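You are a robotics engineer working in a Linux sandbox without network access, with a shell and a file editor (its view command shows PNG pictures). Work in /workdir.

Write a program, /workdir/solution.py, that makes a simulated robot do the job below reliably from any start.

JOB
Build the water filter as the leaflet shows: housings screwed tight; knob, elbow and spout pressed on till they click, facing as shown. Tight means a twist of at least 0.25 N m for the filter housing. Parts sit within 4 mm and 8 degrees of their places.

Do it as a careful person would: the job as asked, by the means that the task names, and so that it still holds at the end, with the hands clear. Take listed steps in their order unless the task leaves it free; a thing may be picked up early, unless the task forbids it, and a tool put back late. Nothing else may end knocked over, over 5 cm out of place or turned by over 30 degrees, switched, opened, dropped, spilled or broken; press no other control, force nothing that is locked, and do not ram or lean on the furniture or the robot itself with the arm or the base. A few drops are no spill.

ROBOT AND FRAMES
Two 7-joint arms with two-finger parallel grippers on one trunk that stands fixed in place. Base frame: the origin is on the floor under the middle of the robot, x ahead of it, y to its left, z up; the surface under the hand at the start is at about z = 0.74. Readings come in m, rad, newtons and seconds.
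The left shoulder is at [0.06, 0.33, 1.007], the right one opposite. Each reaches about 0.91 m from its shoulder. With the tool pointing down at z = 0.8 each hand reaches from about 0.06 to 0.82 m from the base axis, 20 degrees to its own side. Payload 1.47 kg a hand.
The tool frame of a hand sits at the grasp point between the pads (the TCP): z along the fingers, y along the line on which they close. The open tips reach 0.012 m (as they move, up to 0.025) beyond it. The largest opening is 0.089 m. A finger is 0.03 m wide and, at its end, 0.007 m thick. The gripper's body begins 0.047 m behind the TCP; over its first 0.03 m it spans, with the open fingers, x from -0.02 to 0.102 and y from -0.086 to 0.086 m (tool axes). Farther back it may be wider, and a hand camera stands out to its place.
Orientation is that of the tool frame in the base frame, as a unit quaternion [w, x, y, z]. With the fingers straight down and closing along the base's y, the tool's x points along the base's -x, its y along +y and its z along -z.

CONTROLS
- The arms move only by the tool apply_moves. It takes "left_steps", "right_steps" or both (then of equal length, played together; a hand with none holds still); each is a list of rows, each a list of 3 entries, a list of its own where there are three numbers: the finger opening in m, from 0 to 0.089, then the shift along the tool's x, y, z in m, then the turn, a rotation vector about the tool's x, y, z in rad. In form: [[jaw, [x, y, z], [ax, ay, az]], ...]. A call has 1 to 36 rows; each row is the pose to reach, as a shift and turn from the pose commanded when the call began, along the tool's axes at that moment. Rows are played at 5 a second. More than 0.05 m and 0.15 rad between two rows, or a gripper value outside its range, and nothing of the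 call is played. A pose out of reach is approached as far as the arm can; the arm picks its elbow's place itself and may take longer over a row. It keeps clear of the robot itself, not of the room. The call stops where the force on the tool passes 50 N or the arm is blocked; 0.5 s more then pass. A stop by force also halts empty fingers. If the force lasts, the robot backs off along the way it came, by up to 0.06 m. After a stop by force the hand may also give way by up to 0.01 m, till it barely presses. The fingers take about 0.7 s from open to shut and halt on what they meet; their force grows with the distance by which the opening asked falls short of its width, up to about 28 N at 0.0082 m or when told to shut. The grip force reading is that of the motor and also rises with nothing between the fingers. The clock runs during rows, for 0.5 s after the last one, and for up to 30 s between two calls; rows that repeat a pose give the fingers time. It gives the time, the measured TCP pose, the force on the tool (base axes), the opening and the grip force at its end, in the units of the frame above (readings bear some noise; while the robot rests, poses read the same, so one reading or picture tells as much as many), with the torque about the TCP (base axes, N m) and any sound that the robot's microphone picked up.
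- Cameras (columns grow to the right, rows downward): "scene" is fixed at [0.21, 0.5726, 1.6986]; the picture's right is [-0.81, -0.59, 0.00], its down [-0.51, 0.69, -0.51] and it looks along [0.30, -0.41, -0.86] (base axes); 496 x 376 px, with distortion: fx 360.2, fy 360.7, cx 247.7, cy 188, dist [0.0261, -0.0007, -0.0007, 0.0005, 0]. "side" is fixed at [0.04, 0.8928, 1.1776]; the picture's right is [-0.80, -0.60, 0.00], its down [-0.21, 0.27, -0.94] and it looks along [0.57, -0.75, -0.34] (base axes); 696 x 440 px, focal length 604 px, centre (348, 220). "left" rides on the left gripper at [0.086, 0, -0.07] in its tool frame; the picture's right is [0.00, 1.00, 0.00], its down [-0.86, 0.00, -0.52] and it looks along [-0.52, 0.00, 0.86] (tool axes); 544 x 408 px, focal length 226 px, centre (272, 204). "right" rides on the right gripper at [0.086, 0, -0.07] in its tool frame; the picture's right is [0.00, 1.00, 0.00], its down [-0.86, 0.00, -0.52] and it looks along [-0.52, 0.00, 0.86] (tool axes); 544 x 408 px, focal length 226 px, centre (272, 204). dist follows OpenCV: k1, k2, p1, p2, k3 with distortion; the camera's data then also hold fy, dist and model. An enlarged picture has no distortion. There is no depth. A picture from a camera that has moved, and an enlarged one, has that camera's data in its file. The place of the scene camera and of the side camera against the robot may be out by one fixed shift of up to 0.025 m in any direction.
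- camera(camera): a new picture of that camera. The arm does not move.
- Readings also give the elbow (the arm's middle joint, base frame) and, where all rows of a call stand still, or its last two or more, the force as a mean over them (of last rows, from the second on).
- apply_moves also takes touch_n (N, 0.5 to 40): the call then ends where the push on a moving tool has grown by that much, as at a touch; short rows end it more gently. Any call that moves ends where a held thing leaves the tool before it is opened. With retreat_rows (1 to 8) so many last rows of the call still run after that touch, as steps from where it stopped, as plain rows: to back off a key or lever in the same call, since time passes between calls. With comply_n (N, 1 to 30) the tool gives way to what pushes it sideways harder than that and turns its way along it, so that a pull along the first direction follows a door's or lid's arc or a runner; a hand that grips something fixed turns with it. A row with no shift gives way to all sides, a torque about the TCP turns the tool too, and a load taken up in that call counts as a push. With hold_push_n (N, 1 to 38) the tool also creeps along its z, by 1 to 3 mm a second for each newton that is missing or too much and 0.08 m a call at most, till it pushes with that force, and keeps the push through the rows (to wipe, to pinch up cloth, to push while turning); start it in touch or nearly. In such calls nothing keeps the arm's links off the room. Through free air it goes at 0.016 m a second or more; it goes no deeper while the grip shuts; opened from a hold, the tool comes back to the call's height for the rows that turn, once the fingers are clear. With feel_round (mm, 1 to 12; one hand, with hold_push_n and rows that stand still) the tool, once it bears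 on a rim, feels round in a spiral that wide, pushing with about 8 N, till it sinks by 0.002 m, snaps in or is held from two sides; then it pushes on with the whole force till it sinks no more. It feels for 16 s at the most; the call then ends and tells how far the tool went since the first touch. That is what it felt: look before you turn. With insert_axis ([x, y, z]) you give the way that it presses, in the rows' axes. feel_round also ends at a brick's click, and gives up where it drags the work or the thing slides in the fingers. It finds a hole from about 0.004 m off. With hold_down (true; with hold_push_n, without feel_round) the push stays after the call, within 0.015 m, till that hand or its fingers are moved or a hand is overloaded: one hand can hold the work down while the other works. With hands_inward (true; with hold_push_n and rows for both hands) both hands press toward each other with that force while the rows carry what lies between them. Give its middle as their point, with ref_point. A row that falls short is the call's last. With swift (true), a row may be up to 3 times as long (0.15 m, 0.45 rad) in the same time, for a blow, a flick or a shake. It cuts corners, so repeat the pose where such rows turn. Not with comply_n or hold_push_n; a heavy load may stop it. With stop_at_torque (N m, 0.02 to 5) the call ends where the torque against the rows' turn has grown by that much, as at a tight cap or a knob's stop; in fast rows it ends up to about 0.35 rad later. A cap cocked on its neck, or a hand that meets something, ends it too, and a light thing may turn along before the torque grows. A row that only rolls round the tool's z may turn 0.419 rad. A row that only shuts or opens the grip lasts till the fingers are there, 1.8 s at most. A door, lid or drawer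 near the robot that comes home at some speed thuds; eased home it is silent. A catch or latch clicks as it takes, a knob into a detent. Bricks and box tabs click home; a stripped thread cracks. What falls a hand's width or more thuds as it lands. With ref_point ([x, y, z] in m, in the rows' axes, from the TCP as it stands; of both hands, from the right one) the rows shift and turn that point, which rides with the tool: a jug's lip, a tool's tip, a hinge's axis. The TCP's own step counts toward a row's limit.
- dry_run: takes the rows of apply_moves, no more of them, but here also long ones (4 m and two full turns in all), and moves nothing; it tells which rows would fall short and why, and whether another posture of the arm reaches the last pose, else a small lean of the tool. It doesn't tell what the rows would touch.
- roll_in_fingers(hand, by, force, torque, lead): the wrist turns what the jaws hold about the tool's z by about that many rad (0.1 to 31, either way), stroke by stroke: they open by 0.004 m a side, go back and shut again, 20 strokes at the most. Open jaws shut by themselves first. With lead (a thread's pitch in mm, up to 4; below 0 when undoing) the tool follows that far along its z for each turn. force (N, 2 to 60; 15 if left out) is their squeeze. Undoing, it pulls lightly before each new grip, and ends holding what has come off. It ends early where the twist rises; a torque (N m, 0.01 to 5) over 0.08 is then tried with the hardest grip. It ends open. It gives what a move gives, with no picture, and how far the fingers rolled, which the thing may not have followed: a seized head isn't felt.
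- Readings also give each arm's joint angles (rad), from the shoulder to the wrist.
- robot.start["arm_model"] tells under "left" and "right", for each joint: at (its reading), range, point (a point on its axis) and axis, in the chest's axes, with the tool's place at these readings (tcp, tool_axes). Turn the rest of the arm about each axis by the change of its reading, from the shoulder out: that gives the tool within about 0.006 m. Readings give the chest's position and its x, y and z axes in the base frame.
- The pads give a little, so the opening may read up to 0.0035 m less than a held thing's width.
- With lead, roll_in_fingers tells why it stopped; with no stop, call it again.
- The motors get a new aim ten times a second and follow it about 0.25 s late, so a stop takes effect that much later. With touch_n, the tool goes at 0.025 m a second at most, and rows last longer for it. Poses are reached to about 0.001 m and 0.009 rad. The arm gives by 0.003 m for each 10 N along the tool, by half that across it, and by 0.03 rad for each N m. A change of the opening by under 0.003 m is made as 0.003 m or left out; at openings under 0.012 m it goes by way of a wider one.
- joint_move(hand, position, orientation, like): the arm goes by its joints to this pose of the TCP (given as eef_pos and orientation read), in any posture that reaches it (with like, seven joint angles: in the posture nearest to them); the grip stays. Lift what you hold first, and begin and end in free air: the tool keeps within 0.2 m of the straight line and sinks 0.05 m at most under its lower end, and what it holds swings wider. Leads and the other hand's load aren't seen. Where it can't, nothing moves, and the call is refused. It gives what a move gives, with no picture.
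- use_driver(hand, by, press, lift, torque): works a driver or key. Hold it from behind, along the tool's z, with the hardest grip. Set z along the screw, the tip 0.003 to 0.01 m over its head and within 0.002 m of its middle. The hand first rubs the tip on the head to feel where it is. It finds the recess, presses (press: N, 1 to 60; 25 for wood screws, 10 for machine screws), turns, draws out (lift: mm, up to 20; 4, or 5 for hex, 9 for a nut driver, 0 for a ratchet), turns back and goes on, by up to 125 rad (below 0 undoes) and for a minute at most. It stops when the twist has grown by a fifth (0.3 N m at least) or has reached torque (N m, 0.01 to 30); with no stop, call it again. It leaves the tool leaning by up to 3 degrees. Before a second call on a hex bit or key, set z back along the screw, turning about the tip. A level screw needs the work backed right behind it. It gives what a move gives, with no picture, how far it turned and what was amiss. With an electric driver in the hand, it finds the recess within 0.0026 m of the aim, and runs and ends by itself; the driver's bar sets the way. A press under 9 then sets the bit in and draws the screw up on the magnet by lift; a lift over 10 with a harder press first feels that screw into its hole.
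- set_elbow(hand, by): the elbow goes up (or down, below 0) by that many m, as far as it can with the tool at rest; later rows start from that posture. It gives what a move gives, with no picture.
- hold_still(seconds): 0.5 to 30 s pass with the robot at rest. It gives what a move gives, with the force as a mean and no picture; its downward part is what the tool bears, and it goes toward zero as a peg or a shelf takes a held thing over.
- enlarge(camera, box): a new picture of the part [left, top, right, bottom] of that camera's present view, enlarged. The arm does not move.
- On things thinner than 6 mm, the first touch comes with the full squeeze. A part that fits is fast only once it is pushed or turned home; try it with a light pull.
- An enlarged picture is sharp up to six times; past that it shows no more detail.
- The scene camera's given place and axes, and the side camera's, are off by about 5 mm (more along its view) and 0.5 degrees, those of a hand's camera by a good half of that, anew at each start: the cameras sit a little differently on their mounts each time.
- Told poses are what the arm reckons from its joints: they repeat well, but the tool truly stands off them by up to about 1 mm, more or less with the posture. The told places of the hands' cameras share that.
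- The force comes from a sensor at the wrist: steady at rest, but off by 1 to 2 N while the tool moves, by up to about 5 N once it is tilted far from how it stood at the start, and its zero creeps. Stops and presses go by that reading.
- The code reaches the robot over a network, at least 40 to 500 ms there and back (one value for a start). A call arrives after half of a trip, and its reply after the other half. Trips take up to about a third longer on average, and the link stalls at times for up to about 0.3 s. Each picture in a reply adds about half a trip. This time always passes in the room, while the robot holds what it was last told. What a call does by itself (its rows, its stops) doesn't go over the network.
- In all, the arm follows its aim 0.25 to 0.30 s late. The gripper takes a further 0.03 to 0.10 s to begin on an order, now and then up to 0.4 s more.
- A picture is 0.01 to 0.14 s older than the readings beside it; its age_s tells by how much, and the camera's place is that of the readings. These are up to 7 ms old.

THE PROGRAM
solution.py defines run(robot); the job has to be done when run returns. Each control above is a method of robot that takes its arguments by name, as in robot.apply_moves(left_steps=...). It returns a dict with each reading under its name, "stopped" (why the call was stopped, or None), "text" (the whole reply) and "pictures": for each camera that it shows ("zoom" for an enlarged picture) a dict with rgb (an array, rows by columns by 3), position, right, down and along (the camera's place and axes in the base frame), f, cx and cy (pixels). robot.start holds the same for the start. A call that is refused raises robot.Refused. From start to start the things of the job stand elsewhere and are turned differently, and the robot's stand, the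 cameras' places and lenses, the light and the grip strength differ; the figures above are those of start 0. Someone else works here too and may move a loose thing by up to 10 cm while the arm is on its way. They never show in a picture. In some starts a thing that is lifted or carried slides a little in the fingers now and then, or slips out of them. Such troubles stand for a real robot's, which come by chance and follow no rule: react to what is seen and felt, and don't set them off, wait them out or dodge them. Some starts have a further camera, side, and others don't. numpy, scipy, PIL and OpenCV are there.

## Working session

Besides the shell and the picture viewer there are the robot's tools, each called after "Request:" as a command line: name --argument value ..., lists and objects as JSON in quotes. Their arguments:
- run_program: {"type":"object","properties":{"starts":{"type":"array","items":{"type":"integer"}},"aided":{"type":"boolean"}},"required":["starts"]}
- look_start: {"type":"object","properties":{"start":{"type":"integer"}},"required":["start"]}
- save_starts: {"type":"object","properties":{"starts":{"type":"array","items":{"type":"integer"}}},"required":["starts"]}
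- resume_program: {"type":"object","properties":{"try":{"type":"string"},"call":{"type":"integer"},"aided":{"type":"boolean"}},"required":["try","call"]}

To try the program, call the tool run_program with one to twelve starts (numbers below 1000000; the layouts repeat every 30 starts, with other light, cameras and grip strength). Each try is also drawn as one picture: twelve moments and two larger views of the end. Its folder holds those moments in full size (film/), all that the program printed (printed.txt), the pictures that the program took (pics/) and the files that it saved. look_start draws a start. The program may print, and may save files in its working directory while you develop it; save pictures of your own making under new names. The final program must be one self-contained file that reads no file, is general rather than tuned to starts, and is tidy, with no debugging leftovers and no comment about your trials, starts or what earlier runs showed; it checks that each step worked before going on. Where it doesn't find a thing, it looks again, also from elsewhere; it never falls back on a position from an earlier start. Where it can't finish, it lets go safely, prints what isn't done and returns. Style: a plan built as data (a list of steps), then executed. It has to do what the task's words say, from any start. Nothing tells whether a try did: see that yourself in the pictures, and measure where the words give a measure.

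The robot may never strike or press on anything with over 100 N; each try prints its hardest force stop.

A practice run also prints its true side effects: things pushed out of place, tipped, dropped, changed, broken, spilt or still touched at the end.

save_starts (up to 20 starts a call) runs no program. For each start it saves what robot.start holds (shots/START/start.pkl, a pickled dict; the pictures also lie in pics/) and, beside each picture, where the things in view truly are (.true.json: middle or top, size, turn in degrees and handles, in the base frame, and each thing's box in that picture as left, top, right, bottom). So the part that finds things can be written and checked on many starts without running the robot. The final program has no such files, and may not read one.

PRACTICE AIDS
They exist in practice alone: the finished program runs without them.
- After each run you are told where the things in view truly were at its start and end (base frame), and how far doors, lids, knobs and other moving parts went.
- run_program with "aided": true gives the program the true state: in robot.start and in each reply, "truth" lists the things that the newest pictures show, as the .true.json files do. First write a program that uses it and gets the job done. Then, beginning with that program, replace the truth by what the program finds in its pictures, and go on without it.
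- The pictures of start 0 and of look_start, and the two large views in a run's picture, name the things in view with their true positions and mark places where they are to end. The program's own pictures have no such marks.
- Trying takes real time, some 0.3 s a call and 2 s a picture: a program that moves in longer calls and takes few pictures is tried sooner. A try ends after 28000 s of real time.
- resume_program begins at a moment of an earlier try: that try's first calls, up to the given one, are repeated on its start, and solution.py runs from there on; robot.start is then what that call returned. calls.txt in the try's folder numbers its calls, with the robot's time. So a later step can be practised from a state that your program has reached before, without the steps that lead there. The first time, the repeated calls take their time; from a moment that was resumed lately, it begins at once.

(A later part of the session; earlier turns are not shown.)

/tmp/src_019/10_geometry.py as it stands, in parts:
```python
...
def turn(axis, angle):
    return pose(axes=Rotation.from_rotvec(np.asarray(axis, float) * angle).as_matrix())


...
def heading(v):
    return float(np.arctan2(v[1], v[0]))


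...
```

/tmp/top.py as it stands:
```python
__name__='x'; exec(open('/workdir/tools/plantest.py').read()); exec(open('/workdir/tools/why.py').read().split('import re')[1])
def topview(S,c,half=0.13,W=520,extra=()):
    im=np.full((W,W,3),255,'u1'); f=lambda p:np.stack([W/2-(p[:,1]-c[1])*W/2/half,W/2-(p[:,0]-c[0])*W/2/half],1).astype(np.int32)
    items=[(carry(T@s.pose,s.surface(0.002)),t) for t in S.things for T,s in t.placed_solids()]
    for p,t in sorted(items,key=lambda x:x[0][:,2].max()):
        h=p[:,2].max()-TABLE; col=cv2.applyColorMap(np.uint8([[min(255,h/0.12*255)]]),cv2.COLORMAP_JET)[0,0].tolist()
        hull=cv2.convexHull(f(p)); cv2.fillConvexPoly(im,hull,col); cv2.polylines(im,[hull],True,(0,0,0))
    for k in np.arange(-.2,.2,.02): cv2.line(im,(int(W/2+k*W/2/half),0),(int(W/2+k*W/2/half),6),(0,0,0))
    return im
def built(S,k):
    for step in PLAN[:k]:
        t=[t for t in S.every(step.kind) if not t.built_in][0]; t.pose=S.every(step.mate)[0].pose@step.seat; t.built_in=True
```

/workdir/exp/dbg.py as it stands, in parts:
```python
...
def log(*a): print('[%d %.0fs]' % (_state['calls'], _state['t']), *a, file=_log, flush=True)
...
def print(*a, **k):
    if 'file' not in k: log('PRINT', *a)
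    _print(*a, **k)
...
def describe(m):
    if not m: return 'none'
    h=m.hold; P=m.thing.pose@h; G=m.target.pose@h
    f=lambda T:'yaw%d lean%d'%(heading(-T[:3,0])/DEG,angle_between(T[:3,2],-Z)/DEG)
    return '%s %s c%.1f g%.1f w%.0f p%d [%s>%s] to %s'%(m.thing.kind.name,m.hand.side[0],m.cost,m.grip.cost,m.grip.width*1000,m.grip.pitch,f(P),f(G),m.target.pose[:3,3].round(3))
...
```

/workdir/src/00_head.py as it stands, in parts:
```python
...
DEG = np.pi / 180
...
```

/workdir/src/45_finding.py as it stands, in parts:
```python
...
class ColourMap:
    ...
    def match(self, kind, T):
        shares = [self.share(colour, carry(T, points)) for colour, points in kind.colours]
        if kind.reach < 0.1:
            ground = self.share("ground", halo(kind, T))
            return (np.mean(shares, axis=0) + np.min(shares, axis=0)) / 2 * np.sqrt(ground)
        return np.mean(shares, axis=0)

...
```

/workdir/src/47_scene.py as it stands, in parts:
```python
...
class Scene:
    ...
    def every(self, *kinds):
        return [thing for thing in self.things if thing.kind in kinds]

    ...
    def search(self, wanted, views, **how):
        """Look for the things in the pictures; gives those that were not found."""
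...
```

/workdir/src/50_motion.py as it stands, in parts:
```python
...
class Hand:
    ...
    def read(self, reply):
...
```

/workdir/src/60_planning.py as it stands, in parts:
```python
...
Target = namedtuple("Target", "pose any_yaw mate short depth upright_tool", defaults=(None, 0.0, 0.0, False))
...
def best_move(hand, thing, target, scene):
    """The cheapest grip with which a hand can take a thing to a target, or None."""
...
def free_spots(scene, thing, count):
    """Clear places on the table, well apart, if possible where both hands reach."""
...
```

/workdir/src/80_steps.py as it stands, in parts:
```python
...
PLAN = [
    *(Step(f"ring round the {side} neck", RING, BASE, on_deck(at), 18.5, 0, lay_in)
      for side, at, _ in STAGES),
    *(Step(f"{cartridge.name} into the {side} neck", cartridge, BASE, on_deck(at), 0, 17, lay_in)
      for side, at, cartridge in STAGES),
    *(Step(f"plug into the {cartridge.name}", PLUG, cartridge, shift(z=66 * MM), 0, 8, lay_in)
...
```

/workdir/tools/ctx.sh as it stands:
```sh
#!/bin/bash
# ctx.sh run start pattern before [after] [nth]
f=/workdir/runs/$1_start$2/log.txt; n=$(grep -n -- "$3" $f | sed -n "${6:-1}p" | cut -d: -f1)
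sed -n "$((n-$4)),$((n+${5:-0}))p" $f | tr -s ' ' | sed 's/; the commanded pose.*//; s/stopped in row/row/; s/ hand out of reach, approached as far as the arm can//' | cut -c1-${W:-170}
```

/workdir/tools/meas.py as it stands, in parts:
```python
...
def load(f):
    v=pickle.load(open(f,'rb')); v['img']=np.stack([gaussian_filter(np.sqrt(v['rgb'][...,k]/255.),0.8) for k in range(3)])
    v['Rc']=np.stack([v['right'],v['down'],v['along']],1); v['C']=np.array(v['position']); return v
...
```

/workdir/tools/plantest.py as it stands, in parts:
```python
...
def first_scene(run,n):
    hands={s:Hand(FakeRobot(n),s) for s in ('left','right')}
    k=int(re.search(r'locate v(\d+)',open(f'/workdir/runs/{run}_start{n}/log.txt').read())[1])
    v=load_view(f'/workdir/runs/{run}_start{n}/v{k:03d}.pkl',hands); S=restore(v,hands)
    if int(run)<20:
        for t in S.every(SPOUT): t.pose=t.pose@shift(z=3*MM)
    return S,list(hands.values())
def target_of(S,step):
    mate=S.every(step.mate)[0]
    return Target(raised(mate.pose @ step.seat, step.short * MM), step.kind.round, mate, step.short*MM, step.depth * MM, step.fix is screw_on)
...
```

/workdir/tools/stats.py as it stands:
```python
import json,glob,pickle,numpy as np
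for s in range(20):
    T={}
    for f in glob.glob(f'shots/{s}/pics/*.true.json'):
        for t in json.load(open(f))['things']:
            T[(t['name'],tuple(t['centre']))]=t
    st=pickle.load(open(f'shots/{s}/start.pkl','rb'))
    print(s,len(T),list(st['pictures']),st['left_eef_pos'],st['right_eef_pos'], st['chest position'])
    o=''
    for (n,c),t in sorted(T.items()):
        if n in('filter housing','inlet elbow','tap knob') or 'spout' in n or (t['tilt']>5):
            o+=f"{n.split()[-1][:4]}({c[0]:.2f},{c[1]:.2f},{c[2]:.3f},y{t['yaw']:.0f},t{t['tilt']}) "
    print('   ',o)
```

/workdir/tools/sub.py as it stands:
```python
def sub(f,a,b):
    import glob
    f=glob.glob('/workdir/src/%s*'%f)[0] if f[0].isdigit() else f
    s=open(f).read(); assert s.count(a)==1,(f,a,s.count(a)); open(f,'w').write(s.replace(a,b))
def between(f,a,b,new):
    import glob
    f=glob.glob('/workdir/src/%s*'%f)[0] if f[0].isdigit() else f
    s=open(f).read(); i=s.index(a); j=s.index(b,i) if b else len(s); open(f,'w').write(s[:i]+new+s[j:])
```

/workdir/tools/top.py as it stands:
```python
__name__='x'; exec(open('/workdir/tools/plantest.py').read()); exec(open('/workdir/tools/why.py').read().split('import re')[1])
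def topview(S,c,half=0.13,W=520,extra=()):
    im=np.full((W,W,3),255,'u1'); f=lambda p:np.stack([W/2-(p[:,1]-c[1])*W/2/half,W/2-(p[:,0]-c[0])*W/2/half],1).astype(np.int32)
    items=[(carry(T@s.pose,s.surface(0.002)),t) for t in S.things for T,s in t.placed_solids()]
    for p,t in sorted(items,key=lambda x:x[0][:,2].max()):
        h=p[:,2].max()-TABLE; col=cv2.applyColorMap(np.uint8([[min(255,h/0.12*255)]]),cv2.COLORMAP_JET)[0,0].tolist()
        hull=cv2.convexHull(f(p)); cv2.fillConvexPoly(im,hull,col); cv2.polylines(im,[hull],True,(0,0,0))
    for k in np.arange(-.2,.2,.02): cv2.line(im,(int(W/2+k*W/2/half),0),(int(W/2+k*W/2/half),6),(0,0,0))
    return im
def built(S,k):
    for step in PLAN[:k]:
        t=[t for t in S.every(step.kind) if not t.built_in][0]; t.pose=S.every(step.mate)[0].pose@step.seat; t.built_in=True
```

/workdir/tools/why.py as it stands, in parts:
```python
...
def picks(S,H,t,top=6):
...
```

```bash
cd /workdir; cat > /tmp/e.py <<'E'
exec(open('/workdir/tools/sub.py').read())
print(open('/workdir/tools/stats.py').read()[:600])
E
python3 - <<'E'
import re,glob,collections,numpy as np
d=collections.defaultdict(list)
for f in glob.glob('/workdir/runs/020_start*/log.txt'):
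    for m in re.finditer(r'locate v\d+ (.+?) (HELD)? ?sup ([\d.]+) col ([\d.]+)[^\n]*?(?:tilt (\d+)|\n)',open(f).read()):
        t=int(m[5] or 0); d[m[1],m[2] or '', 'up' if t<20 else 'lying'].append((float(m[3]),float(m[4])))
for k,v in sorted(d.items()):
    v=np.array(v); print(k,len(v),'sup',np.percentile(v[:,0],[5,50,95]).round(2),'col',np.percentile(v[:,1],[5,50]).round(2))
E
for n in 17 34; do echo == $n; grep -E "TAKE|PRINT|locate v.*(spout|grate)|held v|claim|LOWERED|heard|SIGHT|BASE|sank" runs/020_start$n/log.txt | tr -s ' ' | awk '/TAKE.*grate/{f=1} f' | head -34 | cut -c1-170; done
```

```text
('base', '', 'up') 224 sup [0.33 0.59 0.76] col [0.48 0.66]
('black cartridge', '', 'up') 36 sup [0.62 0.76 0.84] col [0.77 0.81]
('black cartridge', 'HELD', 'up') 12 sup [0.5  0.66 0.79] col [0.68 0.74]
('blue cartridge', '', 'up') 47 sup [0.   0.77 0.84] col [0.   0.78]
('blue cartridge', 'HELD', 'up') 12 sup [0.51 0.78 0.85] col [0.59 0.75]
('drip cup', '', 'up') 79 sup [0.4  0.64 0.8 ] col [0.7  0.83]
('drip cup', 'HELD', 'up') 85 sup [0.49 0.64 0.76] col [0.66 0.79]
('drip grate', '', 'lying') 1 sup [0.64 0.64 0.64] col [0.5 0.5]
('drip grate', '', 'up') 8 sup [0.88 0.92 0.95] col [0.83 0.83]
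('drip grate', 'HELD', 'up') 4 sup [0.76 0.86 0.94] col [0.83 0.83]
('end plug', '', 'lying') 2 sup [0.81 0.86 0.92] col [0.79 0.81]
('end plug', '', 'up') 79 sup [0.59 0.7  0.8 ] col [0.51 0.83]
('end plug', 'HELD', 'lying') 1 sup [0.9 0.9 0.9] col [0.72 0.72]
('end plug', 'HELD', 'up') 40 sup [0.61 0.76 0.95] col [0.31 0.76]
('filter housing', '', 'lying') 40 sup [0.48 0.59 0.71] col [0.56 0.79]
('filter housing', '', 'up') 36 sup [0.46 0.58 0.64] col [0.4  0.48]
('filter housing', 'HELD', 'lying') 3 sup [0.49 0.49 0.5 ] col [0.66 0.71]
('filter housing', 'HELD', 'up') 138 sup [0.43 0.59 0.74] col [0.46 0.58]
('inlet elbow', '', 'lying') 43 sup [0.18 0.83 0.9 ] col [0.   0.83]
('inlet elbow', '', 'up') 38 sup [0.46 0.87 0.91] col [0.73 0.8 ]
('inlet elbow', 'HELD', 'lying') 19 sup [0.33 0.7  0.84] col [0.61 0.79]
('inlet elbow', 'HELD', 'up') 87 sup [0.63 0.77 0.89] col [0.48 0.77]
('sealing ring', '', 'up') 37 sup [0.94 0.99 1.  ] col [0.81 0.83]
('sealing ring', 'HELD', 'up') 36 sup [0.64 0.93 0.99] col [0.64 0.77]
('spout', '', 'up') 19 sup [0.5  0.66 0.79] col [0.38 0.52]
('spout', 'HELD', 'up') 24 sup [0.52 0.66 0.78] col [0.26 0.26]
('tap knob', '', 'up') 12 sup [0.71 0.79 0.86] col [0.82 0.83]
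('tap knob', 'HELD', 'up') 12 sup [0.67 0.82 0.91] col [0.8  0.83]
('white cartridge', '', 'up') 36 sup [0.64 0.78 0.85] col [0.65 0.79]
('white cartridge', 'HELD', 'up') 12 sup [0.52 0.66 0.83] col [0.38 0.49]
== 17
[678 1615s] TAKE [0.566 0.487 0.747] drip grate l c1.0 g0.0 w55 p0 [yaw89 lean0>yaw27 lean0] to [ 0.521 -0.032 0.787]
[681 1621s] locate v113 drip grate sup 0.88 col 0.83 moved [-0.8 -0.1 0. ] [0. 0. 0.] TRUTH-est [ 0.3 -1.5 -0.5] tilt 0 yaw 39.0
[689 1639s] PRINT grate onto the cup: the drip grate does not come free
[696 1645s] claim drip grat 0.88 [0.571 0.477 0.747] z1.0 | drip grat 0.85 [0.571 0.478 0.747] z1.0 | drip grat 0.74 [0.571 0.478 0.747] z1.0 | drip grat 0.74 [0.571 0.47
[696 1645s] TAKE [0.571 0.477 0.747] drip grate l c1.0 g0.0 w55 p0 [yaw89 lean0>yaw27 lean0] to [ 0.521 -0.032 0.787]
[699 1650s] locate v117 drip grate sup 0.88 col 0.83 moved [-0.1 -0.7 0. ] [0. 0. 0.] TRUTH-est [-0.2 -0.8 -0.5] tilt 0 yaw 51.0
[709 1669s] locate v118 drip grate HELD sup 0.89 col 0.83 moved [-0.3 -0.1 11.3] [-0.4 0.8 -0. ] TRUTH-est [ 0.6 -0.4 -0.8] tilt 0 yaw -15.0
[709 1669s] held v118 drip grate True moved [-1.1 0. -0. ] [-0. -0.1 -0. ] TRUTH-est [-0.6 -1. 0.5] tilt 0 yaw -15.0
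[718 1699s] LOWERED drip grate True [0.8 5.5 3.9]
[721 1704s] locate v119 drip grate sup 0.64 col 0.50 moved [-1.1 0.1 0. ] [0. 0. 0.] TRUTH-est [4.3 4. 2.5] tilt 21 yaw -14.0
[725 1714s] TAKE [ 0.593 -0.228 0.832] spout r c6.0 g0.0 w9 p-50 [yaw84 lean50>yaw87 lean50] to [ 0.591 -0.036 0.79 ]
[732 1726s] locate v121 spout sup 0.58 col 0.57 moved [-0.4 -0.2 0. ] [ 0. 0. -0.] 
[732 1726s] SIGHT spout 0.5716384488889618 [ 0.6264 -0.2318 0.768 ] yaw -5.8
[741 1745s] locate v123 spout HELD sup 0.70 col 0.26 moved [ 0. 0. 11.2] [-0.6 0. -0. ] 
[741 1745s] locate v123 spout HELD sup 0.68 col 0.26 moved [ 0. 0. 11.1] [-0. 0. -0.] 
[741 1745s] held v123 spout True moved [-1. -0.1 -0.8] [-0.2 -0. 0.3] 
[748 1769s] . r [ 0.5857 -0.0592 0.8484] w9.5 F [-0.8 -0.2 -0.2] J3 0.3 J7 1.0 stopped in row 2 (right hand): it sank and bears again, or is held from two sides; the com 
[748 1769s] LOWERED spout True [-4.2 -4.8 -1. ]
[769 1789s] PRINT spout pressed into the o: the spout did not click
[777 1806s] LOWERED spout True [-0. -0. -3.3]
[786 1820s] claim spout 0.40 [ 0.589 -0.227 0.832] z1.0 LEFT ['spout']
[796 1842s] claim spout 0.53 [ 0.593 -0.227 0.833] z1.0 | spout 0.53 [ 0.593 -0.227 0.833] z1.0 | spout 0.53 [ 0.593 -0.227 0.833] z1.0 | spout 0.43 [ 0.402 -0.582 0.832]
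[800 1860s] BASE moved [-4. 6.4 0. ] [0. 0. 2.07]
[801 1864s] TAKE [ 0.593 -0.227 0.833] spout r c6.0 g0.0 w9 p-50 [yaw84 lean49>yaw89 lean50] to [ 0.593 -0.029 0.79 ]
[808 1876s] locate v133 spout sup 0.69 col 0.64 moved [-0.9 -0.4 0. ] [-0. 0. -0.5] 
[808 1876s] SIGHT spout 0.6096079587741157 [ 0.6261 -0.2314 0.7692] yaw -6.4
[817 1893s] locate v135 spout HELD sup 0.65 col 0.26 moved [0. 0.2 7.9] [-4.5 0.1 -0. ] 
[817 1893s] locate v135 spout HELD sup 0.64 col 0.26 moved [0. 0. 8.2] [ 0. -0. -0.] 
[817 1893s] held v135 spout True moved [ 0.7 -0.1 1.8] [ 1.2 -0. 1. ] 
[823 1920s] LOWERED spout False [ 0.4 -0.1 13.6]
[827 1924s] locate v136 spout HELD sup 0.73 col 0.26 moved [ 0. -0. 11.4] [0.7 0. 0. ] 
[827 1924s] locate v136 spout HELD sup 0.70 col 0.26 moved [ 0. 0. 11.4] [ 0. -0. -0.] 
[827 1924s] held v136 spout True moved [-1.3 0.1 -0.6] [ 0.6 -0. 0.4] 
[834 1952s] LOWERED spout False [-0.2 0.1 13.8]
== 34
[585 1580s] TAKE [0.345 0.091 0.747] drip grate l c0.6 g0.0 w55 p0 [yaw29 lean0>yaw29 lean0] to [ 0.526 -0.131 0.787]
[588 1586s] locate v95 drip grate sup 0.93 col 0.83 moved [-0.2 0.2 0. ] [0. 0. 0.] TRUTH-est [ 0.2 -0.7 -0.5] tilt 0 yaw 135.0
[598 1605s] locate v96 drip grate HELD sup 0.84 col 0.83 moved [-0.2 -0.1 11.1] [-0.3 0.5 0. ] TRUTH-est [ 1.5 -0.1 -0.2] tilt 0 yaw 135.0
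[598 1605s] held v96 drip grate True moved [-1. 0. -0.] [-0.3 -0.2 -0. ] TRUTH-est [ 0.5 -0.7 1. ] tilt 0 yaw 135.0
[604 1618s] . l [ 0.5273 -0.13 0.8139] w54.1 F [-0.2 1.3 1.3] J3 0.5 J7 -1.6 stopped in row 2 (left hand): it sank and bears again, or is held from two sides; the comm th
[604 1618s] LOWERED drip grate True [ 2.3 0.7 -0.8]
[607 1623s] locate v97 drip grate sup 0.90 col 0.83 moved [ 1.4 -0.1 0. ] [0. 0. 0.] TRUTH-est [ 0.8 0.7 -1.5] tilt 0 yaw 135.0
[610 1627s] BASE moved [-5. 4.4 0. ] [0. 0. 1.43]
[611 1633s] TAKE [ 0.586 -0.337 0.832] spout r c6.0 g0.0 w9 p-50 [yaw90 lean50>yaw90 lean50] to [ 0.593 -0.129 0.79 ]
[617 1645s] locate v99 spout sup 0.51 col 0.49 moved [-0.1 0.4 0. ] [ 0. 0. -0.1] 
[617 1645s] SIGHT spout 0.47968974046391294 [ 0.6207 -0.3366 0.768 ] yaw 0.9
[627 1667s] locate v101 spout HELD sup 0.59 col 0.26 moved [ 0. -0.1 9.9] [ 3.6 0. -0. ] 
[627 1667s] locate v101 spout HELD sup 0.50 col 0.26 moved [ 0. 0. 10.5] [-0. -0. 0.] 
[627 1667s] held v101 spout True moved [-0.8 -0.3 -0.5] [-0.2 0. 0.6] 
[633 1696s] . r [ 0.5964 -0.1453 0.8497] w9.6 F [ 1.7 -0.9 -0.5] J3 -0.1 J7 0.8 stopped in row 2 (right hand): it sank and bears again, or is held from two sides; the com
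[633 1696s] LOWERED spout True [ 4.1 3.1 -1.1]
[641 1704s] . r [ 0.5978 -0.1485 0.8477] w9.9 F [ 1.2 -3.5 11.8] J3 -0.1 J7 0.8 heard: snap
[649 1718s] locate v102 spout sup 0.45 col 0.36 moved [ 5.1 -3.9 0. ] [0. 0. 1.8] 
[649 1718s] SIGHT spout 0.34374227706179794 [ 0.5992 -0.1324 0.789 ] yaw 2.0
[649 1718s] PRINT spout pressed into the o: the spout does not sit in its place
[655 1725s] claim spout 0.40 [ 0.568 -0.136 0.853] z1.0 | spout 0.39 [ 0.568 -0.136 0.853] z1.0 | spout 0.27 [ 0.569 -0.136 0.851] z1.0 | spout 0.27 [ 0.569 -0.136 0.851]
[665 1746s] claim spout 0.39 [ 0.567 -0.135 0.853] z1.0 | spout 0.39 [ 0.567 -0.136 0.853] z1.0 | spout 0.29 [ 0.566 -0.137 0.848] z1.0 | spout 0.28 [ 0.566 -0.136 0.848]
[676 1785s] claim spout 0.39 [ 0.567 -0.136 0.853] z1.0 | spout 0.38 [ 0.567 -0.135 0.853] z1.0 | spout 0.33 [ 0.566 -0.136 0.857] z1.0 LEFT ['spout']
[685 1821s] claim spout 0.42 [ 0.567 -0.136 0.853] z1.0 | spout 0.40 [ 0.567 -0.135 0.853] z1.0 | spout 0.35 [ 0.566 -0.136 0.855] z1.0 LEFT []
[688 1850s] BASE moved [ 3.1 -1.4 0. ] [ 0. 0. -1.62]
[688 1850s] TAKE [ 0.567 -0.136 0.853] spout r c5.6 g0.0 w9 p50 [yaw-78 lean50>yaw-91 lean50] to [ 0.591 -0.131 0.79 ]
[694 1861s] locate v122 spout sup 0.63 col 0.38 moved [ 0.4 -2.4 0. ] [0. 0. 4.7] 
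[694 1861s] SIGHT spout 0.4317505381480504 [ 0.5994 -0.129 0.789 ] yaw 15.8
[704 1884s] PRINT spout pressed into the o: the spout does not come free
[710 1891s] claim spout 0.58 [ 0.568 -0.138 0.853] z1.0 | spout 0.57 [ 0.568 -0.138 0.853] z1.0 | spout 0.53 [ 0.568 -0.139 0.854] z1.0 | spout 0.53 [ 0.568 -0.139 0.854]
[713 1903s] BASE moved [ 0.6 -2.7 0. ] [ 0. 0. -0.45]
[713 1903s] TAKE [ 0.568 -0.138 0.853] spout r c5.6 g0.0 w9 p50 [yaw-74 lean50>yaw-92 lean50] to [ 0.59 -0.134 0.79 ]
[719 1911s] locate v128 spout sup 0.68 col 0.38 moved [-0.4 -0.4 0. ] [ 0. 0. -0.] 
[719 1911s] SIGHT spout 0.4241671730077458 [ 0.5993 -0.1291 0.789 ] yaw 15.4
```

```bash
cd /workdir; for n in 10 16 18 19; do echo == $n; grep -E "TAKE.*elbow|held v.*elbow|LOWERED inlet|SIGHT inlet|BASE|heard" runs/020_start$n/log.txt | tr -s ' ' | awk '/TAKE.*elbow/{f=1} f{print; if(s&&/SIGHT/)exit} /snap/{if(f)s=1}' | tail -6 | cut -c1-150; done; python3 - <<'E'
import re,glob,collections,numpy as np
d=collections.defaultdict(list)
for f in glob.glob('/workdir/runs/02*_start*/log.txt')+glob.glob('/workdir/runs/019_start*/log.txt'):
    for m in re.finditer(r'LOWERED (.+?) (True|False) \[(.+?)\]',open(f).read()):
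        v=np.array(m[3].split(),float); d[m[1].split()[-1]].append((np.hypot(v[0],v[1]),v[2]))
for k,v in sorted(d.items()):
    v=np.array(v); print(k,len(v),np.histogram(v[:,1],[-20,-3,-2,-1,0,1,2,3,4,5,7,10,99])[0], 'xy',np.percentile(v[:,0],[50,80,95]).round(1))
print([-20,-3,-2,-1,0,1,2,3,4,5,7,10,99])
E
```

```text
== 10
[474 1150s] TAKE [0.522 0.074 0.796] inlet elbow r c1.2 g0.3 w40 p10 [yaw-176 lean10>yaw-11 lean10] to [0.52 0.085 0.775]
[477 1157s] SIGHT inlet elbow 0.7483139354060511 [0.52 0.0847 0.7753] yaw -166.3
[486 1175s] held v76 inlet elbow True moved [-0.6 0. 0.1] [ 1. 0.7 -0.3] TRUTH-est [-0.9 0.3 1.4] tilt 2 yaw -92.0
[491 1187s] LOWERED inlet elbow True [ 0. 0.7 -0.5]
[501 1196s] . r [0.5181 0.0962 0.8232] w39.6 F [-1. -3.6 17.4] J3 1.2 J7 -1.8 heard: snap
[505 1201s] SIGHT inlet elbow 0.7574765633637984 [0.5191 0.0854 0.774 ] yaw -2.7
== 16
[765 1866s] TAKE [0.523 0.176 0.796] inlet elbow l c2.2 g0.5 w40 p10 [yaw18 lean9>yaw168 lean9] to [0.519 0.185 0.775]
[768 1870s] SIGHT inlet elbow 0.8013298648184884 [0.5188 0.1851 0.7753] yaw -150.1
[777 1890s] held v170 inlet elbow True moved [-0.6 0.1 0.1] [-0.9 0.5 -1. ] TRUTH-est [-0.9 0.2 -0.2] tilt 2 yaw -91.0
[784 1904s] LOWERED inlet elbow True [-0.6 0.9 -0.1]
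[793 1913s] . l [0.5291 0.1929 0.8248] w39.4 F [-2.6 0.1 18.9] J3 0.5 J7 0.2 heard: snap
[797 1919s] SIGHT inlet elbow 0.8050021842009573 [0.5189 0.1848 0.774 ] yaw -2.6
== 18
[483 1199s] TAKE [0.526 0.175 0.796] inlet elbow l c2.2 g0.5 w40 p10 [yaw18 lean9>yaw168 lean9] to [0.521 0.184 0.775]
[486 1203s] SIGHT inlet elbow 0.7881309691246933 [0.5205 0.1845 0.7753] yaw -150.5
[495 1221s] held v76 inlet elbow True moved [-1. -0.1 0. ] [-0.3 0.1 -1.2] TRUTH-est [-0.6 0.7 0.3] tilt 0 yaw -91.0
[501 1234s] LOWERED inlet elbow True [-1.4 0.6 -0.2]
[509 1240s] . l [0.5308 0.1926 0.8246] w39.0 F [-3.5 0. 14.4] J3 0.4 J7 0.2 heard: snap
[513 1245s] SIGHT inlet elbow 0.768063120559784 [0.5207 0.1843 0.774 ] yaw -3.5
== 19
[546 1370s] TAKE [0.526 0.126 0.796] inlet elbow l c2.0 g0.5 w40 p10 [yaw18 lean10>yaw168 lean10] to [0.521 0.135 0.775]
[549 1374s] SIGHT inlet elbow 0.7835672256104016 [0.5203 0.1355 0.7753] yaw -151.8
[559 1393s] held v86 inlet elbow True moved [-0.4 -0.2 0.1] [ 0.1 0.2 -0.1] TRUTH-est [-1.5 0.1 -0.1] tilt 0 yaw -92.0
[565 1405s] LOWERED inlet elbow True [-0.9 0.8 -0.4]
[574 1412s] . l [0.531 0.1438 0.8246] w39.1 F [-2.5 1.1 15.9] J3 0.4 J7 0.3 heard: snap
[578 1417s] SIGHT inlet elbow 0.7804945512959935 [0.5208 0.1357 0.774 ] yaw -2.7
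cartridge 72 [ 0  0  1 25 44  1  0  0  1  0  0  0] xy [0.6 1.3 2.3]
cup 89 [ 0  0  0  7 14  7  3  2 13 43  0  0] xy [2.  7.8 9.9]
elbow 68 [ 0  3  4 21 17  8  4  0  1  0  2  8] xy [1.4 6.  8. ]
grate 8 [0 0 0 6 0 1 0 1 0 0 0 0] xy [0.8 2.1 4.5]
housing 128 [ 6 23 35 18 41  4  0  0  0  0  0  1] xy [0.6 1.1 1.5]
knob 20 [ 0  0  0 15  5  0  0  0  0  0  0  0] xy [0.8 1.4 2.2]
plug 70 [ 1  1  7 13 37  3  4  2  2  0  0  0] xy [0.5 0.9 1.3]
ring 72 [ 4  2  2 28 21  7  4  2  0  1  1  0] xy [0.4 0.8 1.1]
spout 22 [7 1 1 4 3 1 0 0 0 1 0 4] xy [1.1 5.6 6.3]
[-20, -3, -2, -1, 0, 1, 2, 3, 4, 5, 7, 10, 99]
```

```bash
cd /workdir; W=200 tools/ctx.sh 020 17 "grate does not come free" 9 0; W=200 tools/ctx.sh 020 17 "spout did not click" 24 0 | cut -c1-90;  grep -E "TAKE|PRINT|held v|claim|LOWERED|heard|BASE|sank|DRYMISS|SHORT" runs/020_start14/log.txt | tr -s ' ' | awk '/TAKE.*housing/{f=1} f' | head -24 | cut -c1-200
```

```text
[681 1621s] locate v113 drip grate sup 0.88 col 0.83 moved [-0.8 -0.1 0. ] [0. 0. 0.] TRUTH-est [ 0.3 -1.5 -0.5] tilt 0 yaw 39.0
[682 1622s] . l [0.5649 0.4867 0.8373] w69.4 F [ 0.3 -0.2 -0.4] J3 0.4 J7 -1.8 
[683 1626s] . l [0.5652 0.4863 0.7719] w69.4 F [ 0.6 -0.5 -0.2] J3 0.3 J7 -1.7 
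[684 1627s] . l [0.5651 0.4863 0.7675] w69.4 F [ 0.4 -0.4 0. ] J3 0.3 J7 -1.7 
[685 1629s] . l [0.5651 0.4863 0.7675] w55.1 F [ 0.6 -0.4 0. ] J3 0.3 J7 -1.7 
[686 1631s] . l [0.5657 0.4859 0.803 ] w34.7 F [ 0.2 -0.1 0. ] J3 0.3 J7 -1.7 row 8 (left hand): the held thing left the tool
[687 1634s] . l [0.5658 0.4869 0.7792] w0.0 F [ 0.4 -0.5 0.5] J3 0.3 J7 -1.7 row 12 (left hand): TOUCH
[688 1636s] . l [0.5654 0.4867 0.7792] w63.6 F [ 0.3 0.2 -0.2] J3 0.3 J7 -1.7 
[689 1639s] . l [0.5654 0.4868 0.8488] w63.6 F [ 0.5 0. -0.5] J3 0.3 J7 -1.8 
[689 1639s] PRINT grate onto the cup: the drip grate does not come free
[747 1756s] . r [ 0.5906 -0.0543 0.8652] w9.5 F [-0.4 -0.3 0.4] J3 0.2 J7 1.0 row 6 (right
[748 1769s] . r [ 0.5857 -0.0592 0.8484] w9.5 F [-0.8 -0.2 -0.2] J3 0.3 J7 1.0 row 2 (righ
[748 1769s] LOWERED spout True [-4.2 -4.8 -1. ]
[749 1770s] . r [ 0.5857 -0.0594 0.8484] w9.5 F [-1.4 -0.4 2.5] J3 0.3 J7 1.0 
[750 1771s] . r [ 0.5858 -0.0595 0.8483] w9.5 F [-1.9 -0.8 4.5] J3 0.3 J7 1.0 
[751 1772s] . r [ 0.5858 -0.0595 0.8483] w9.5 F [-2.6 -1.1 6.1] J3 0.3 J7 1.0 
[752 1773s] . r [ 0.5856 -0.0596 0.8482] w9.5 F [-1.9 -0.8 7.1] J3 0.3 J7 1.0 
[753 1774s] . r [ 0.5856 -0.0597 0.8482] w9.5 F [-3.1 -1.4 10.2] J3 0.3 J7 1.0 
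[754 1775s] . r [ 0.5858 -0.0599 0.848 ] w9.5 F [-3.7 -1.8 12. ] J3 0.3 J7 1.0 
[755 1776s] . r [ 0.5856 -0.06 0.848 ] w9.5 F [-2.6 -1.4 13. ] J3 0.3 J7 1.0 
[756 1776s] . r [ 0.5856 -0.0601 0.8479] w9.5 F [-3.4 -1.7 14.7] J3 0.3 J7 1.0 
[757 1777s] . r [ 0.5854 -0.0602 0.8479] w9.5 F [-2.1 -1.1 15.5] J3 0.3 J7 0.9 
[758 1778s] . r [ 0.5854 -0.0602 0.8478] w9.5 F [-2.6 -1.3 17.1] J3 0.3 J7 0.9 
[759 1779s] . r [ 0.5851 -0.0602 0.8478] w9.5 F [-2.1 -1.2 19.5] J3 0.3 J7 0.9 
[760 1780s] . r [ 0.585 -0.0603 0.8478] w9.5 F [-2.8 -1.4 21.3] J3 0.3 J7 0.9 
[761 1781s] . r [ 0.585 -0.0604 0.8477] w9.5 F [-3.4 -1.8 23. ] J3 0.3 J7 0.9 
[762 1782s] . r [ 0.5848 -0.0605 0.8476] w9.5 F [-2.7 -1.4 23.9] J3 0.3 J7 0.9 
[763 1783s] . r [ 0.5848 -0.0606 0.8476] w9.5 F [-3.1 -1.7 25.6] J3 0.3 J7 0.9 
[764 1784s] . r [ 0.5846 -0.0607 0.8475] w9.5 F [-2.3 -0.9 26.7] J3 0.3 J7 0.9 
[765 1784s] . r [ 0.5846 -0.0609 0.8468] w9.5 F [-2.7 -1.5 28.3] J3 0.3 J7 0.9 
[766 1785s] . r [ 0.5845 -0.0611 0.8459] w9.5 F [-3. -2.3 28.8] J3 0.3 J7 0.9 
[767 1786s] . r [ 0.5844 -0.0614 0.8454] w9.5 F [-1.8 -0.9 28.4] J3 0.3 J7 0.9 
[768 1787s] . r [ 0.5842 -0.0617 0.8437] w9.5 F [-1.6 -1.8 28.6] J3 0.3 J7 0.9 
[769 1789s] . r [ 0.5843 -0.0618 0.8436] w9.5 F [-0.6 0. 0.3] J3 0.3 J7 0.9 
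[769 1789s] PRINT spout pressed into the o: the spout did not click
[276 538s] TAKE [0.387 0.077 0.767] filter housing r c5.8 g0.0 w52 p-30 [yaw-76 lean61>yaw119 lean29] to [0.385 0.195 0.74 ]
[290 565s] held v63 filter housing True moved [ 0.1 -0.2 -0.1] [ 0.1 0.5 -0.1] TRUTH-est [0.1 0. 1.2] tilt 0 yaw -59.0
[295 575s] LOWERED filter housing True [0. 0.9 0.3]
[299 587s] TAKE [0.385 0.195 0.789] filter housing l c0.4 g0.0 w52 p0 [yaw119 lean0>yaw59 lean0] to [0.59 0.27 0.787]
[311 608s] held v65 filter housing True moved [-0.4 -0.1 0. ] [-0.3 -0.2 0. ] TRUTH-est [ 0.7 -0.7 0.7] tilt 0 yaw -119.0
[316 626s] LOWERED filter housing True [ 0.3 0.3 -2. ]
[326 730s] DRYMISS right 0 [ 0.5814 -0.0887 0.8569] [-0.5314 -0.2074 -0.8213]
[326 730s] TAKE [ 0.536 -0.101 0.767] filter housing l c0.6 g0.3 w52 p90 [yaw178 lean1>yaw49 lean1] to [0.416 0.053 0.769]
[338 757s] held v68 filter housing True moved [-1. 0.3 0. ] [-0. -0.1 -0.3] TRUTH-est [-0.3 -1.2 0.4] tilt 92 yaw -98.0
[342 765s] LOWERED filter housing True [-0.1 0.1 0.5]
[346 777s] TAKE [0.385 0.015 0.767] filter housing r c5.4 g0.0 w52 p-30 [yaw-130 lean61>yaw105 lean29] to [0.385 0.105 0.74 ]
[352 791s] PRINT housing screwed onto the: the right hand met something
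[358 806s] BASE moved [-1.3 0.2 0. ] [0. 0. 0.54]
[359 812s] TAKE [0.387 0.012 0.767] filter housing r c5.4 g0.0 w52 p-30 [yaw-130 lean61>yaw105 lean29] to [0.385 0.105 0.74 ]
[362 820s] PRINT housing screwed onto the: the filter housing is not where it was
[368 835s] SHORT [-3.3 -2. -1.1] [-0. 0.4 0.46 1.58 0.27 1.46 -1.86]
[371 837s] claim filter ho 0.77 [0.397 0.004 0.767] z-0.0 | filter ho 0.77 [0.396 0.004 0.767] z-0.0 | filter ho 0.77 [0.396 0.004 0.767] z-0.0 | filter ho 0.67 [0.397 0.004 0.767] z-0.0 | filter ho 0
[374 845s] BASE moved [1.7 0.4 0. ] [ 0. 0. -0.68]
[375 851s] TAKE [0.397 0.004 0.767] filter housing r c5.4 g0.0 w52 p-30 [yaw-131 lean61>yaw105 lean29] to [0.385 0.105 0.74 ]
[378 857s] PRINT housing screwed onto the: the filter housing lies another way than it seemed
[385 878s] TAKE [0.398 0.003 0.767] filter housing r c5.4 g0.0 w52 p-30 [yaw-131 lean61>yaw105 lean29] to [0.385 0.105 0.74 ]
[397 905s] held v79 filter housing True moved [-0.2 -0.3 -0.1] [ 0.1 0.7 -0. ] TRUTH-est [-0.3 -0.3 0.4] tilt 0 yaw -109.0
[400 912s] LOWERED filter housing True [-0.2 -0.1 0.8]
[404 925s] TAKE [0.385 0.105 0.789] filter housing l c0.5 g0.0 w52 p0 [yaw105 lean0>yaw59 lean0] to [0.59 0.186 0.787]
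```

```bash
cd /workdir; python3 - <<'E'
import re,glob,pickle,numpy as np
for f in sorted(glob.glob('/workdir/runs/0[12]*_start*/log.txt')):
    L=open(f).read().split('\n')
    for i,l in enumerate(L):
        m=re.search(r'PRINT.*the ([\w ]+) slipped',l)
        if not m: continue
        name=m[1].split('the ')[-1]; call=int(re.match(r'\[(\d+)',l)[1])
        prev=[x for x in L[:i] if '  . ' in x and 'left the tool' in x][-1:] or [x for x in L[:i] if '  . ' in x][-2:-1]
        p=re.search(r'\. \w \[(.+?)\]',prev[0])[1].split()
        best=None
        for g in sorted(glob.glob(f.replace('log.txt','v*.pkl'))):
            d=pickle.load(open(g,'rb'))
            if call<d.get('call',0)<call+25 and d['truth']:
                for t in d['truth']:
                    if t['name']==name:
                        dist=np.linalg.norm(np.array(t['centre'][:2])-np.array(p[:2],float))
                        if best is None or dist<best[0]: best=(round(dist,3),t['centre'],t['tilt'])
        print(f.split('/')[3],call,name,'at',np.array(p,float).round(2),'->',best)
E
```

```text
015_start2 454 inlet elbow at [ 0.38 -0.12  0.82] -> (np.float64(0.131), [0.339, 0.009, 0.748], 90)
015_start2 630 spout at [0.66 0.   0.95] -> None
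015_start4 618 spout at [ 0.6  -0.13  0.95] -> None
017_start3 475 tap knob at [ 0.43 -0.    0.83] -> (np.float64(0.045), [0.394, 0.022, 0.749], 0)
017_start5 265 filter housing at [ 0.37 -0.14  0.85] -> (np.float64(0.082), [0.313, -0.08, 0.767], 92)
019_start11 105 sealing ring at [0.59 0.07 0.84] -> (np.float64(0.068), [0.59, 0.134, 0.774], 0)
019_start11 126 sealing ring at [0.66 0.02 0.8 ] -> (np.float64(0.023), [0.668, 0.002, 0.742], 0)
019_start11 240 end plug at [0.45 0.35 0.9 ] -> (np.float64(0.061), [0.419, 0.397, 0.749], 0)
019_start12 148 black cartridge at [0.32 0.35 0.88] -> (np.float64(0.07), [0.379, 0.394, 0.758], 90)
019_start12 231 end plug at [0.49 0.22 0.9 ] -> (np.float64(0.044), [0.448, 0.232, 0.749], 180)
019_start13 182 black cartridge at [0.62 0.25 0.94] -> (np.float64(0.114), [0.591, 0.136, 0.85], 1)
019_start15 167 blue cartridge at [0.49 0.35 0.88] -> (np.float64(0.085), [0.455, 0.431, 0.777], 0)
019_start30 230 blue cartridge at [0.51 0.22 0.88] -> (np.float64(0.172), [0.466, 0.383, 0.758], 90)
020_start11 112 sealing ring at [ 0.72 -0.    0.82] -> (np.float64(0.024), [0.728, -0.023, 0.762], 0)
020_start11 535 inlet elbow at [0.45 0.26 0.87] -> (np.float64(0.214), [0.31, 0.095, 0.76], 166)
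020_start14 180 blue cartridge at [0.83 0.45 0.84] -> (np.float64(0.017), [0.842, 0.459, 0.777], 0)
020_start14 531 inlet elbow at [ 0.43 -0.29  0.8 ] -> (np.float64(0.005), [0.426, -0.289, 0.748], 90)
020_start14 882 inlet elbow at [0.41 0.15 0.85] -> None
020_start30 289 end plug at [0.74 0.35 0.9 ] -> (np.float64(0.026), [0.746, 0.321, 0.749], 180)
```

```bash
cd /workdir; ls /tmp/drop_*; cat > /tmp/t5.py <<'E'
exec(open('/workdir/tools/top.py').read())
run,n,k,T=pickle.load(open(sys.argv[1],'rb')); S,H=first_scene(run,n); built(S,k); step=PLAN[k]
t=[t for t in S.every(step.kind) if not t.built_in][0]; t.pose=T
picks(S,H,t,10)
spot=next(free_spots(S,t,1)); 
for rest in t.kind.rests:
  if abs(rest[2,2])<0.3:
    for yaw in (90,130,180,230):
        t.pose=T
        tg=Target(spot @ turn(Z, yaw * DEG - heading(rest[:3, 2])) @ rest, t.kind.round); t0=time.time()
        ms=[best_move(h,t,tg,S) for h in H]; t.pose=tg.pose
        print(yaw,[describe(m) for m in ms],'%.1fs'%(time.time()-t0),'then',[describe(best_move(h,t,target_of(S,step),S)) for h in H])
    picks(S,H,t,10)
E
python3 /tmp/t5.py /tmp/drop_1_16_6.pkl
```

```text
/tmp/drop_1_11_16.pkl
/tmp/drop_1_11_2.pkl
/tmp/drop_1_12_13.pkl
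/tmp/drop_1_12_16.pkl
/tmp/drop_1_12_7.pkl
/tmp/drop_1_13_1.pkl
/tmp/drop_1_13_2.pkl
/tmp/drop_1_13_6.pkl
/tmp/drop_1_14_16.pkl
/tmp/drop_1_14_7.pkl
/tmp/drop_1_15_0.pkl
/tmp/drop_1_15_7.pkl
/tmp/drop_1_15_8.pkl
/tmp/drop_1_16_6.pkl
/tmp/drop_1_16_7.pkl
/tmp/drop_1_17_2.pkl
/tmp/drop_1_18_2.pkl
/tmp/drop_1_19_6.pkl
  poses 6912 reachable 5214
  blocked {'table': 3865, 'base': 754, 'white cartridge': 40, 'black cartridge': 29, 'blue cartridge': 22} good 504 ['l w30 p-150 lean29 sl0.00 s0.0 c0.5', 'l w30 p-150 lean29 sl0.00 s0.0 c0.0', 'l w30 p-150 lean29 sl0.00 s0.6 c1.0', 'l w30 p-150 lean29 sl0.00 s0.0 c0.0', 'l w30 p150 lean29 sl0.00 s0.3 c0.1', 'l w30 p150 lean29 sl0.00 s0.8 c0.0', 'r w30 p-150 lean30 sl0.00 s0.0 c0.0', 'r w30 p-150 lean29 sl0.00 s2.5 c0.5', 'r w30 p-150 lean29 sl0.00 s0.0 c0.0', 'r w30 p150 lean29 sl0.00 s2.3 c0.1', 'r w30 p150 lean29 sl0.00 s2.1 c0.0']
90 ['none', 'none'] 6.3s then ['l c5.2 w30 p-40>yaw-74 lean39 z1.0 [0.59 0.17]', 'r c6.1 w30 p60>yaw-149 lean59 z1.0 [0.59 0.17]']
130 ['none', 'none'] 3.7s then ['l c5.2 w30 p-40>yaw-74 lean39 z1.0 [0.59 0.17]', 'r c6.6 w30 p60>yaw-149 lean59 z1.0 [0.59 0.17]']
180 ['none', 'none'] 5.9s then ['l c5.2 w30 p-40>yaw-74 lean39 z1.0 [0.59 0.17]', 'r c5.8 w30 p-40>yaw105 lean39 z1.0 [0.59 0.17]']
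230 ['none', 'none'] 4.5s then ['l c6.6 w30 p60>yaw60 lean59 z1.0 [0.59 0.17]', 'r c5.8 w30 p-50>yaw15 lean50 z1.0 [0.59 0.17]']
  poses 3096 reachable 2208
  blocked {'filter housing': 406, 'table': 847, 'base': 490, 'blue cartridge': 15, 'black cartridge': 29, 'white cartridge': 6} good 415 ['l w30 p-40 lean51 sl0.26 s2.6 c1.4', 'l w30 p-50 lean39 sl0.00 s1.9 c0.0', 'l w30 p-60 lean33 sl0.26 s0.6 c0.7', 'l w30 p-60 lean29 sl0.00 s0.9 c0.0', 'l w30 p60 lean33 sl0.26 s0.5 c0.0', 'l w30 p120 lean29 sl0.00 s0.0 c0.0', 'l w30 p130 lean40 sl0.00 s0.0 c0.0', 'l w30 p140 lean51 sl0.26 s0.2 c1.3', 'r w30 p-50 lean42 sl0.26 s0.0 c0.5', 'r w30 p-60 lean33 sl0.26 s0.0 c0.0', 'r w30 p-60 lean33 sl0.26 s0.0 c0.0']
```

```bash
cd /workdir; awk '{k=$1" "$4" "$5" "$6" "$7; sub(/\[.*/,"",k); c[k]++} END{for(k in c)print k,c[k]}' /tmp/drops1.txt | sort -k2 | tr '\n' ';'; echo; grep -E "spout rest|inlet elbow rest" /tmp/drops1.txt | cut -c1-220; grep -oE " [0-9]+s " /tmp/drops1.txt | sort -n | tail -30 | tr -d '\n'
```

```text
OK black cartridge rest 0 5;OK black cartridge rest 1 1;OK blue cartridge rest 0 4;OK blue cartridge rest 1 1;OK drip cup rest 0 9;OK drip grate rest 0 9;OK end plug rest 0 7;NONE end plug rest 1 7;NONE end plug rest 2 1;OK end plug rest 2 4;OK end plug rest 3 9;OK filter housing rest 0 6;OK filter housing rest 1 9;OK filter housing rest 2 16;OK inlet elbow rest 0 1;NONE inlet elbow rest 1 1;OK inlet elbow rest 1 6;OK sealing ring rest 0 20;NONE sealing ring rest 0 6;NONE spout rest 0  2;OK spout rest 0  5;NONE spout rest 1  1;OK spout rest 1  2;OK tap knob rest 0 6;OK tap knob rest 1 3;OK white cartridge rest 0 5;OK white cartridge rest 1 4;
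NONE 12 13 inlet elbow rest 1 [0.578, -0.156, 0.78] 35s [('base', 0), ('filter', 8)] []
OK   19 16 spout rest 0 [0.66, -0.339, 0.76] 7s [('spout ', 4), ('base', 102)] ['r c14.7 w9 p50>yaw89 l']
OK   13 16 spout rest 0 [0.718, -0.14, 0.76] 21s [('spout ', 4), ('leafle', 42)] ['r c9.3 w9 p-60>yaw59 l', 'l c7.5 w9 p40>yaw74 le']
OK   14 13 inlet elbow rest 1 [0.483, -0.214, 0.748] 41s [('spout ', 106), ('spout', 130)] ['r c0.9 w40 p-90>yaw130', 'l c5.5 w40 p-40>yaw-84', 'l c2.7 w19 p30>yaw89 l']
OK   18 16 spout rest 0 [0.673, -0.279, 0.76] 1s [('spout ', 0), ('ring r', 95)] ['r c8.0 w9 p-60>yaw59 l', 'r c7.8 w9 p40>yaw104 l']
NONE 11 16 spout rest 0 [0.745, -0.18, 0.76] 0s [('spout ', 0), ('ring r', 32)] []
OK   13 13 inlet elbow rest 0 [0.501, 0.208, 0.78] 10s [('base', -1), ('filter', 35)] ['l c4.9 w42 p90>yaw90 l', 'l c5.5 w40 p-50>yaw9 l']
OK   16 13 inlet elbow rest 1 [0.512, -0.336, 0.748] 23s [('spout ', 55), ('spout', 92)] ['r c5.8 w42 p90>yaw-90 ', 'l c5.2 w40 p-50>yaw20 ', 'l c2.1 w40 p10>yaw170 ']
OK   17 16 spout rest 1 [0.658, -0.238, 0.76] 3s [('spout ', 0), ('leafle', 137)] ['r c10.2 w9 p60>yaw-74 ']
NONE 14 16 spout rest 1 [0.646, -0.098, 0.76] 0s [('spout ', 3), ('base', 59)] []
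OK   11 16 spout rest 0 [0.61, -0.252, 0.749] 2s [('spout ', 47), ('base', 122)] ['r c6.3 w9 p-60>yaw60 l', 'l c7.5 w9 p40>yaw75 le']
OK   10 16 spout rest 1 [0.478, -0.235, 0.749] 0s [('base', 43), ('drip c', 52)] ['r c6.0 w9 p-60>yaw90 l']
OK   19 13 inlet elbow rest 1 [0.656, -0.427, 0.748] 19s [('spout ', 32), ('spout', 64)] ['r c2.0 w40 p-90>yaw-13', 'r c5.5 w40 p-50>yaw20 ', 'l c2.0 w40 p10>yaw170 ']
OK   12 13 inlet elbow rest 1 [0.72, -0.484, 0.748] 18s [('spout ', 54), ('spout', 89)] ['r c3.0 w19 p90>yaw0 le', 'r c5.1 w40 p-50>yaw5 l', 'r c1.3 w40 p10>yaw-9 l']
OK   16 16 spout rest 0 [0.595, -0.176, 0.749] 16s [('spout ', 8), ('base', 11)] ['r c10.4 w9 p60>yaw-179', 'l c6.8 w9 p40>yaw90 le']
NONE 12 16 spout rest 0 [0.708, -0.362, 0.76] 1s [('spout ', 0), ('leafle', 21)] []
OK   17 13 inlet elbow rest 1 [0.518, 0.279, 0.748] 29s [('base', 2), ('sealin', 47)] ['l c5.4 w42 p90>yaw90 l', 'l c5.3 w40 p-50>yaw-84', 'l c2.7 w19 p30>yaw90 l']
OK   10 13 inlet elbow rest 1 [0.505, 0.041, 0.78] 28s [('base', 0), ('filter', 50)] ['r c7.9 w19 p90>yaw0 le', 'r c5.2 w40 p-50>yaw5 l', 'r c1.3 w40 p10>yaw-9 l']
 10s  11s  11s  12s  13s  13s  13s  14s  15s  15s  16s  18s  19s  21s  21s  23s  26s  28s  29s  35s  39s  41s  58s  65s  67s  69s  92s  96s  118s  177s 
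```

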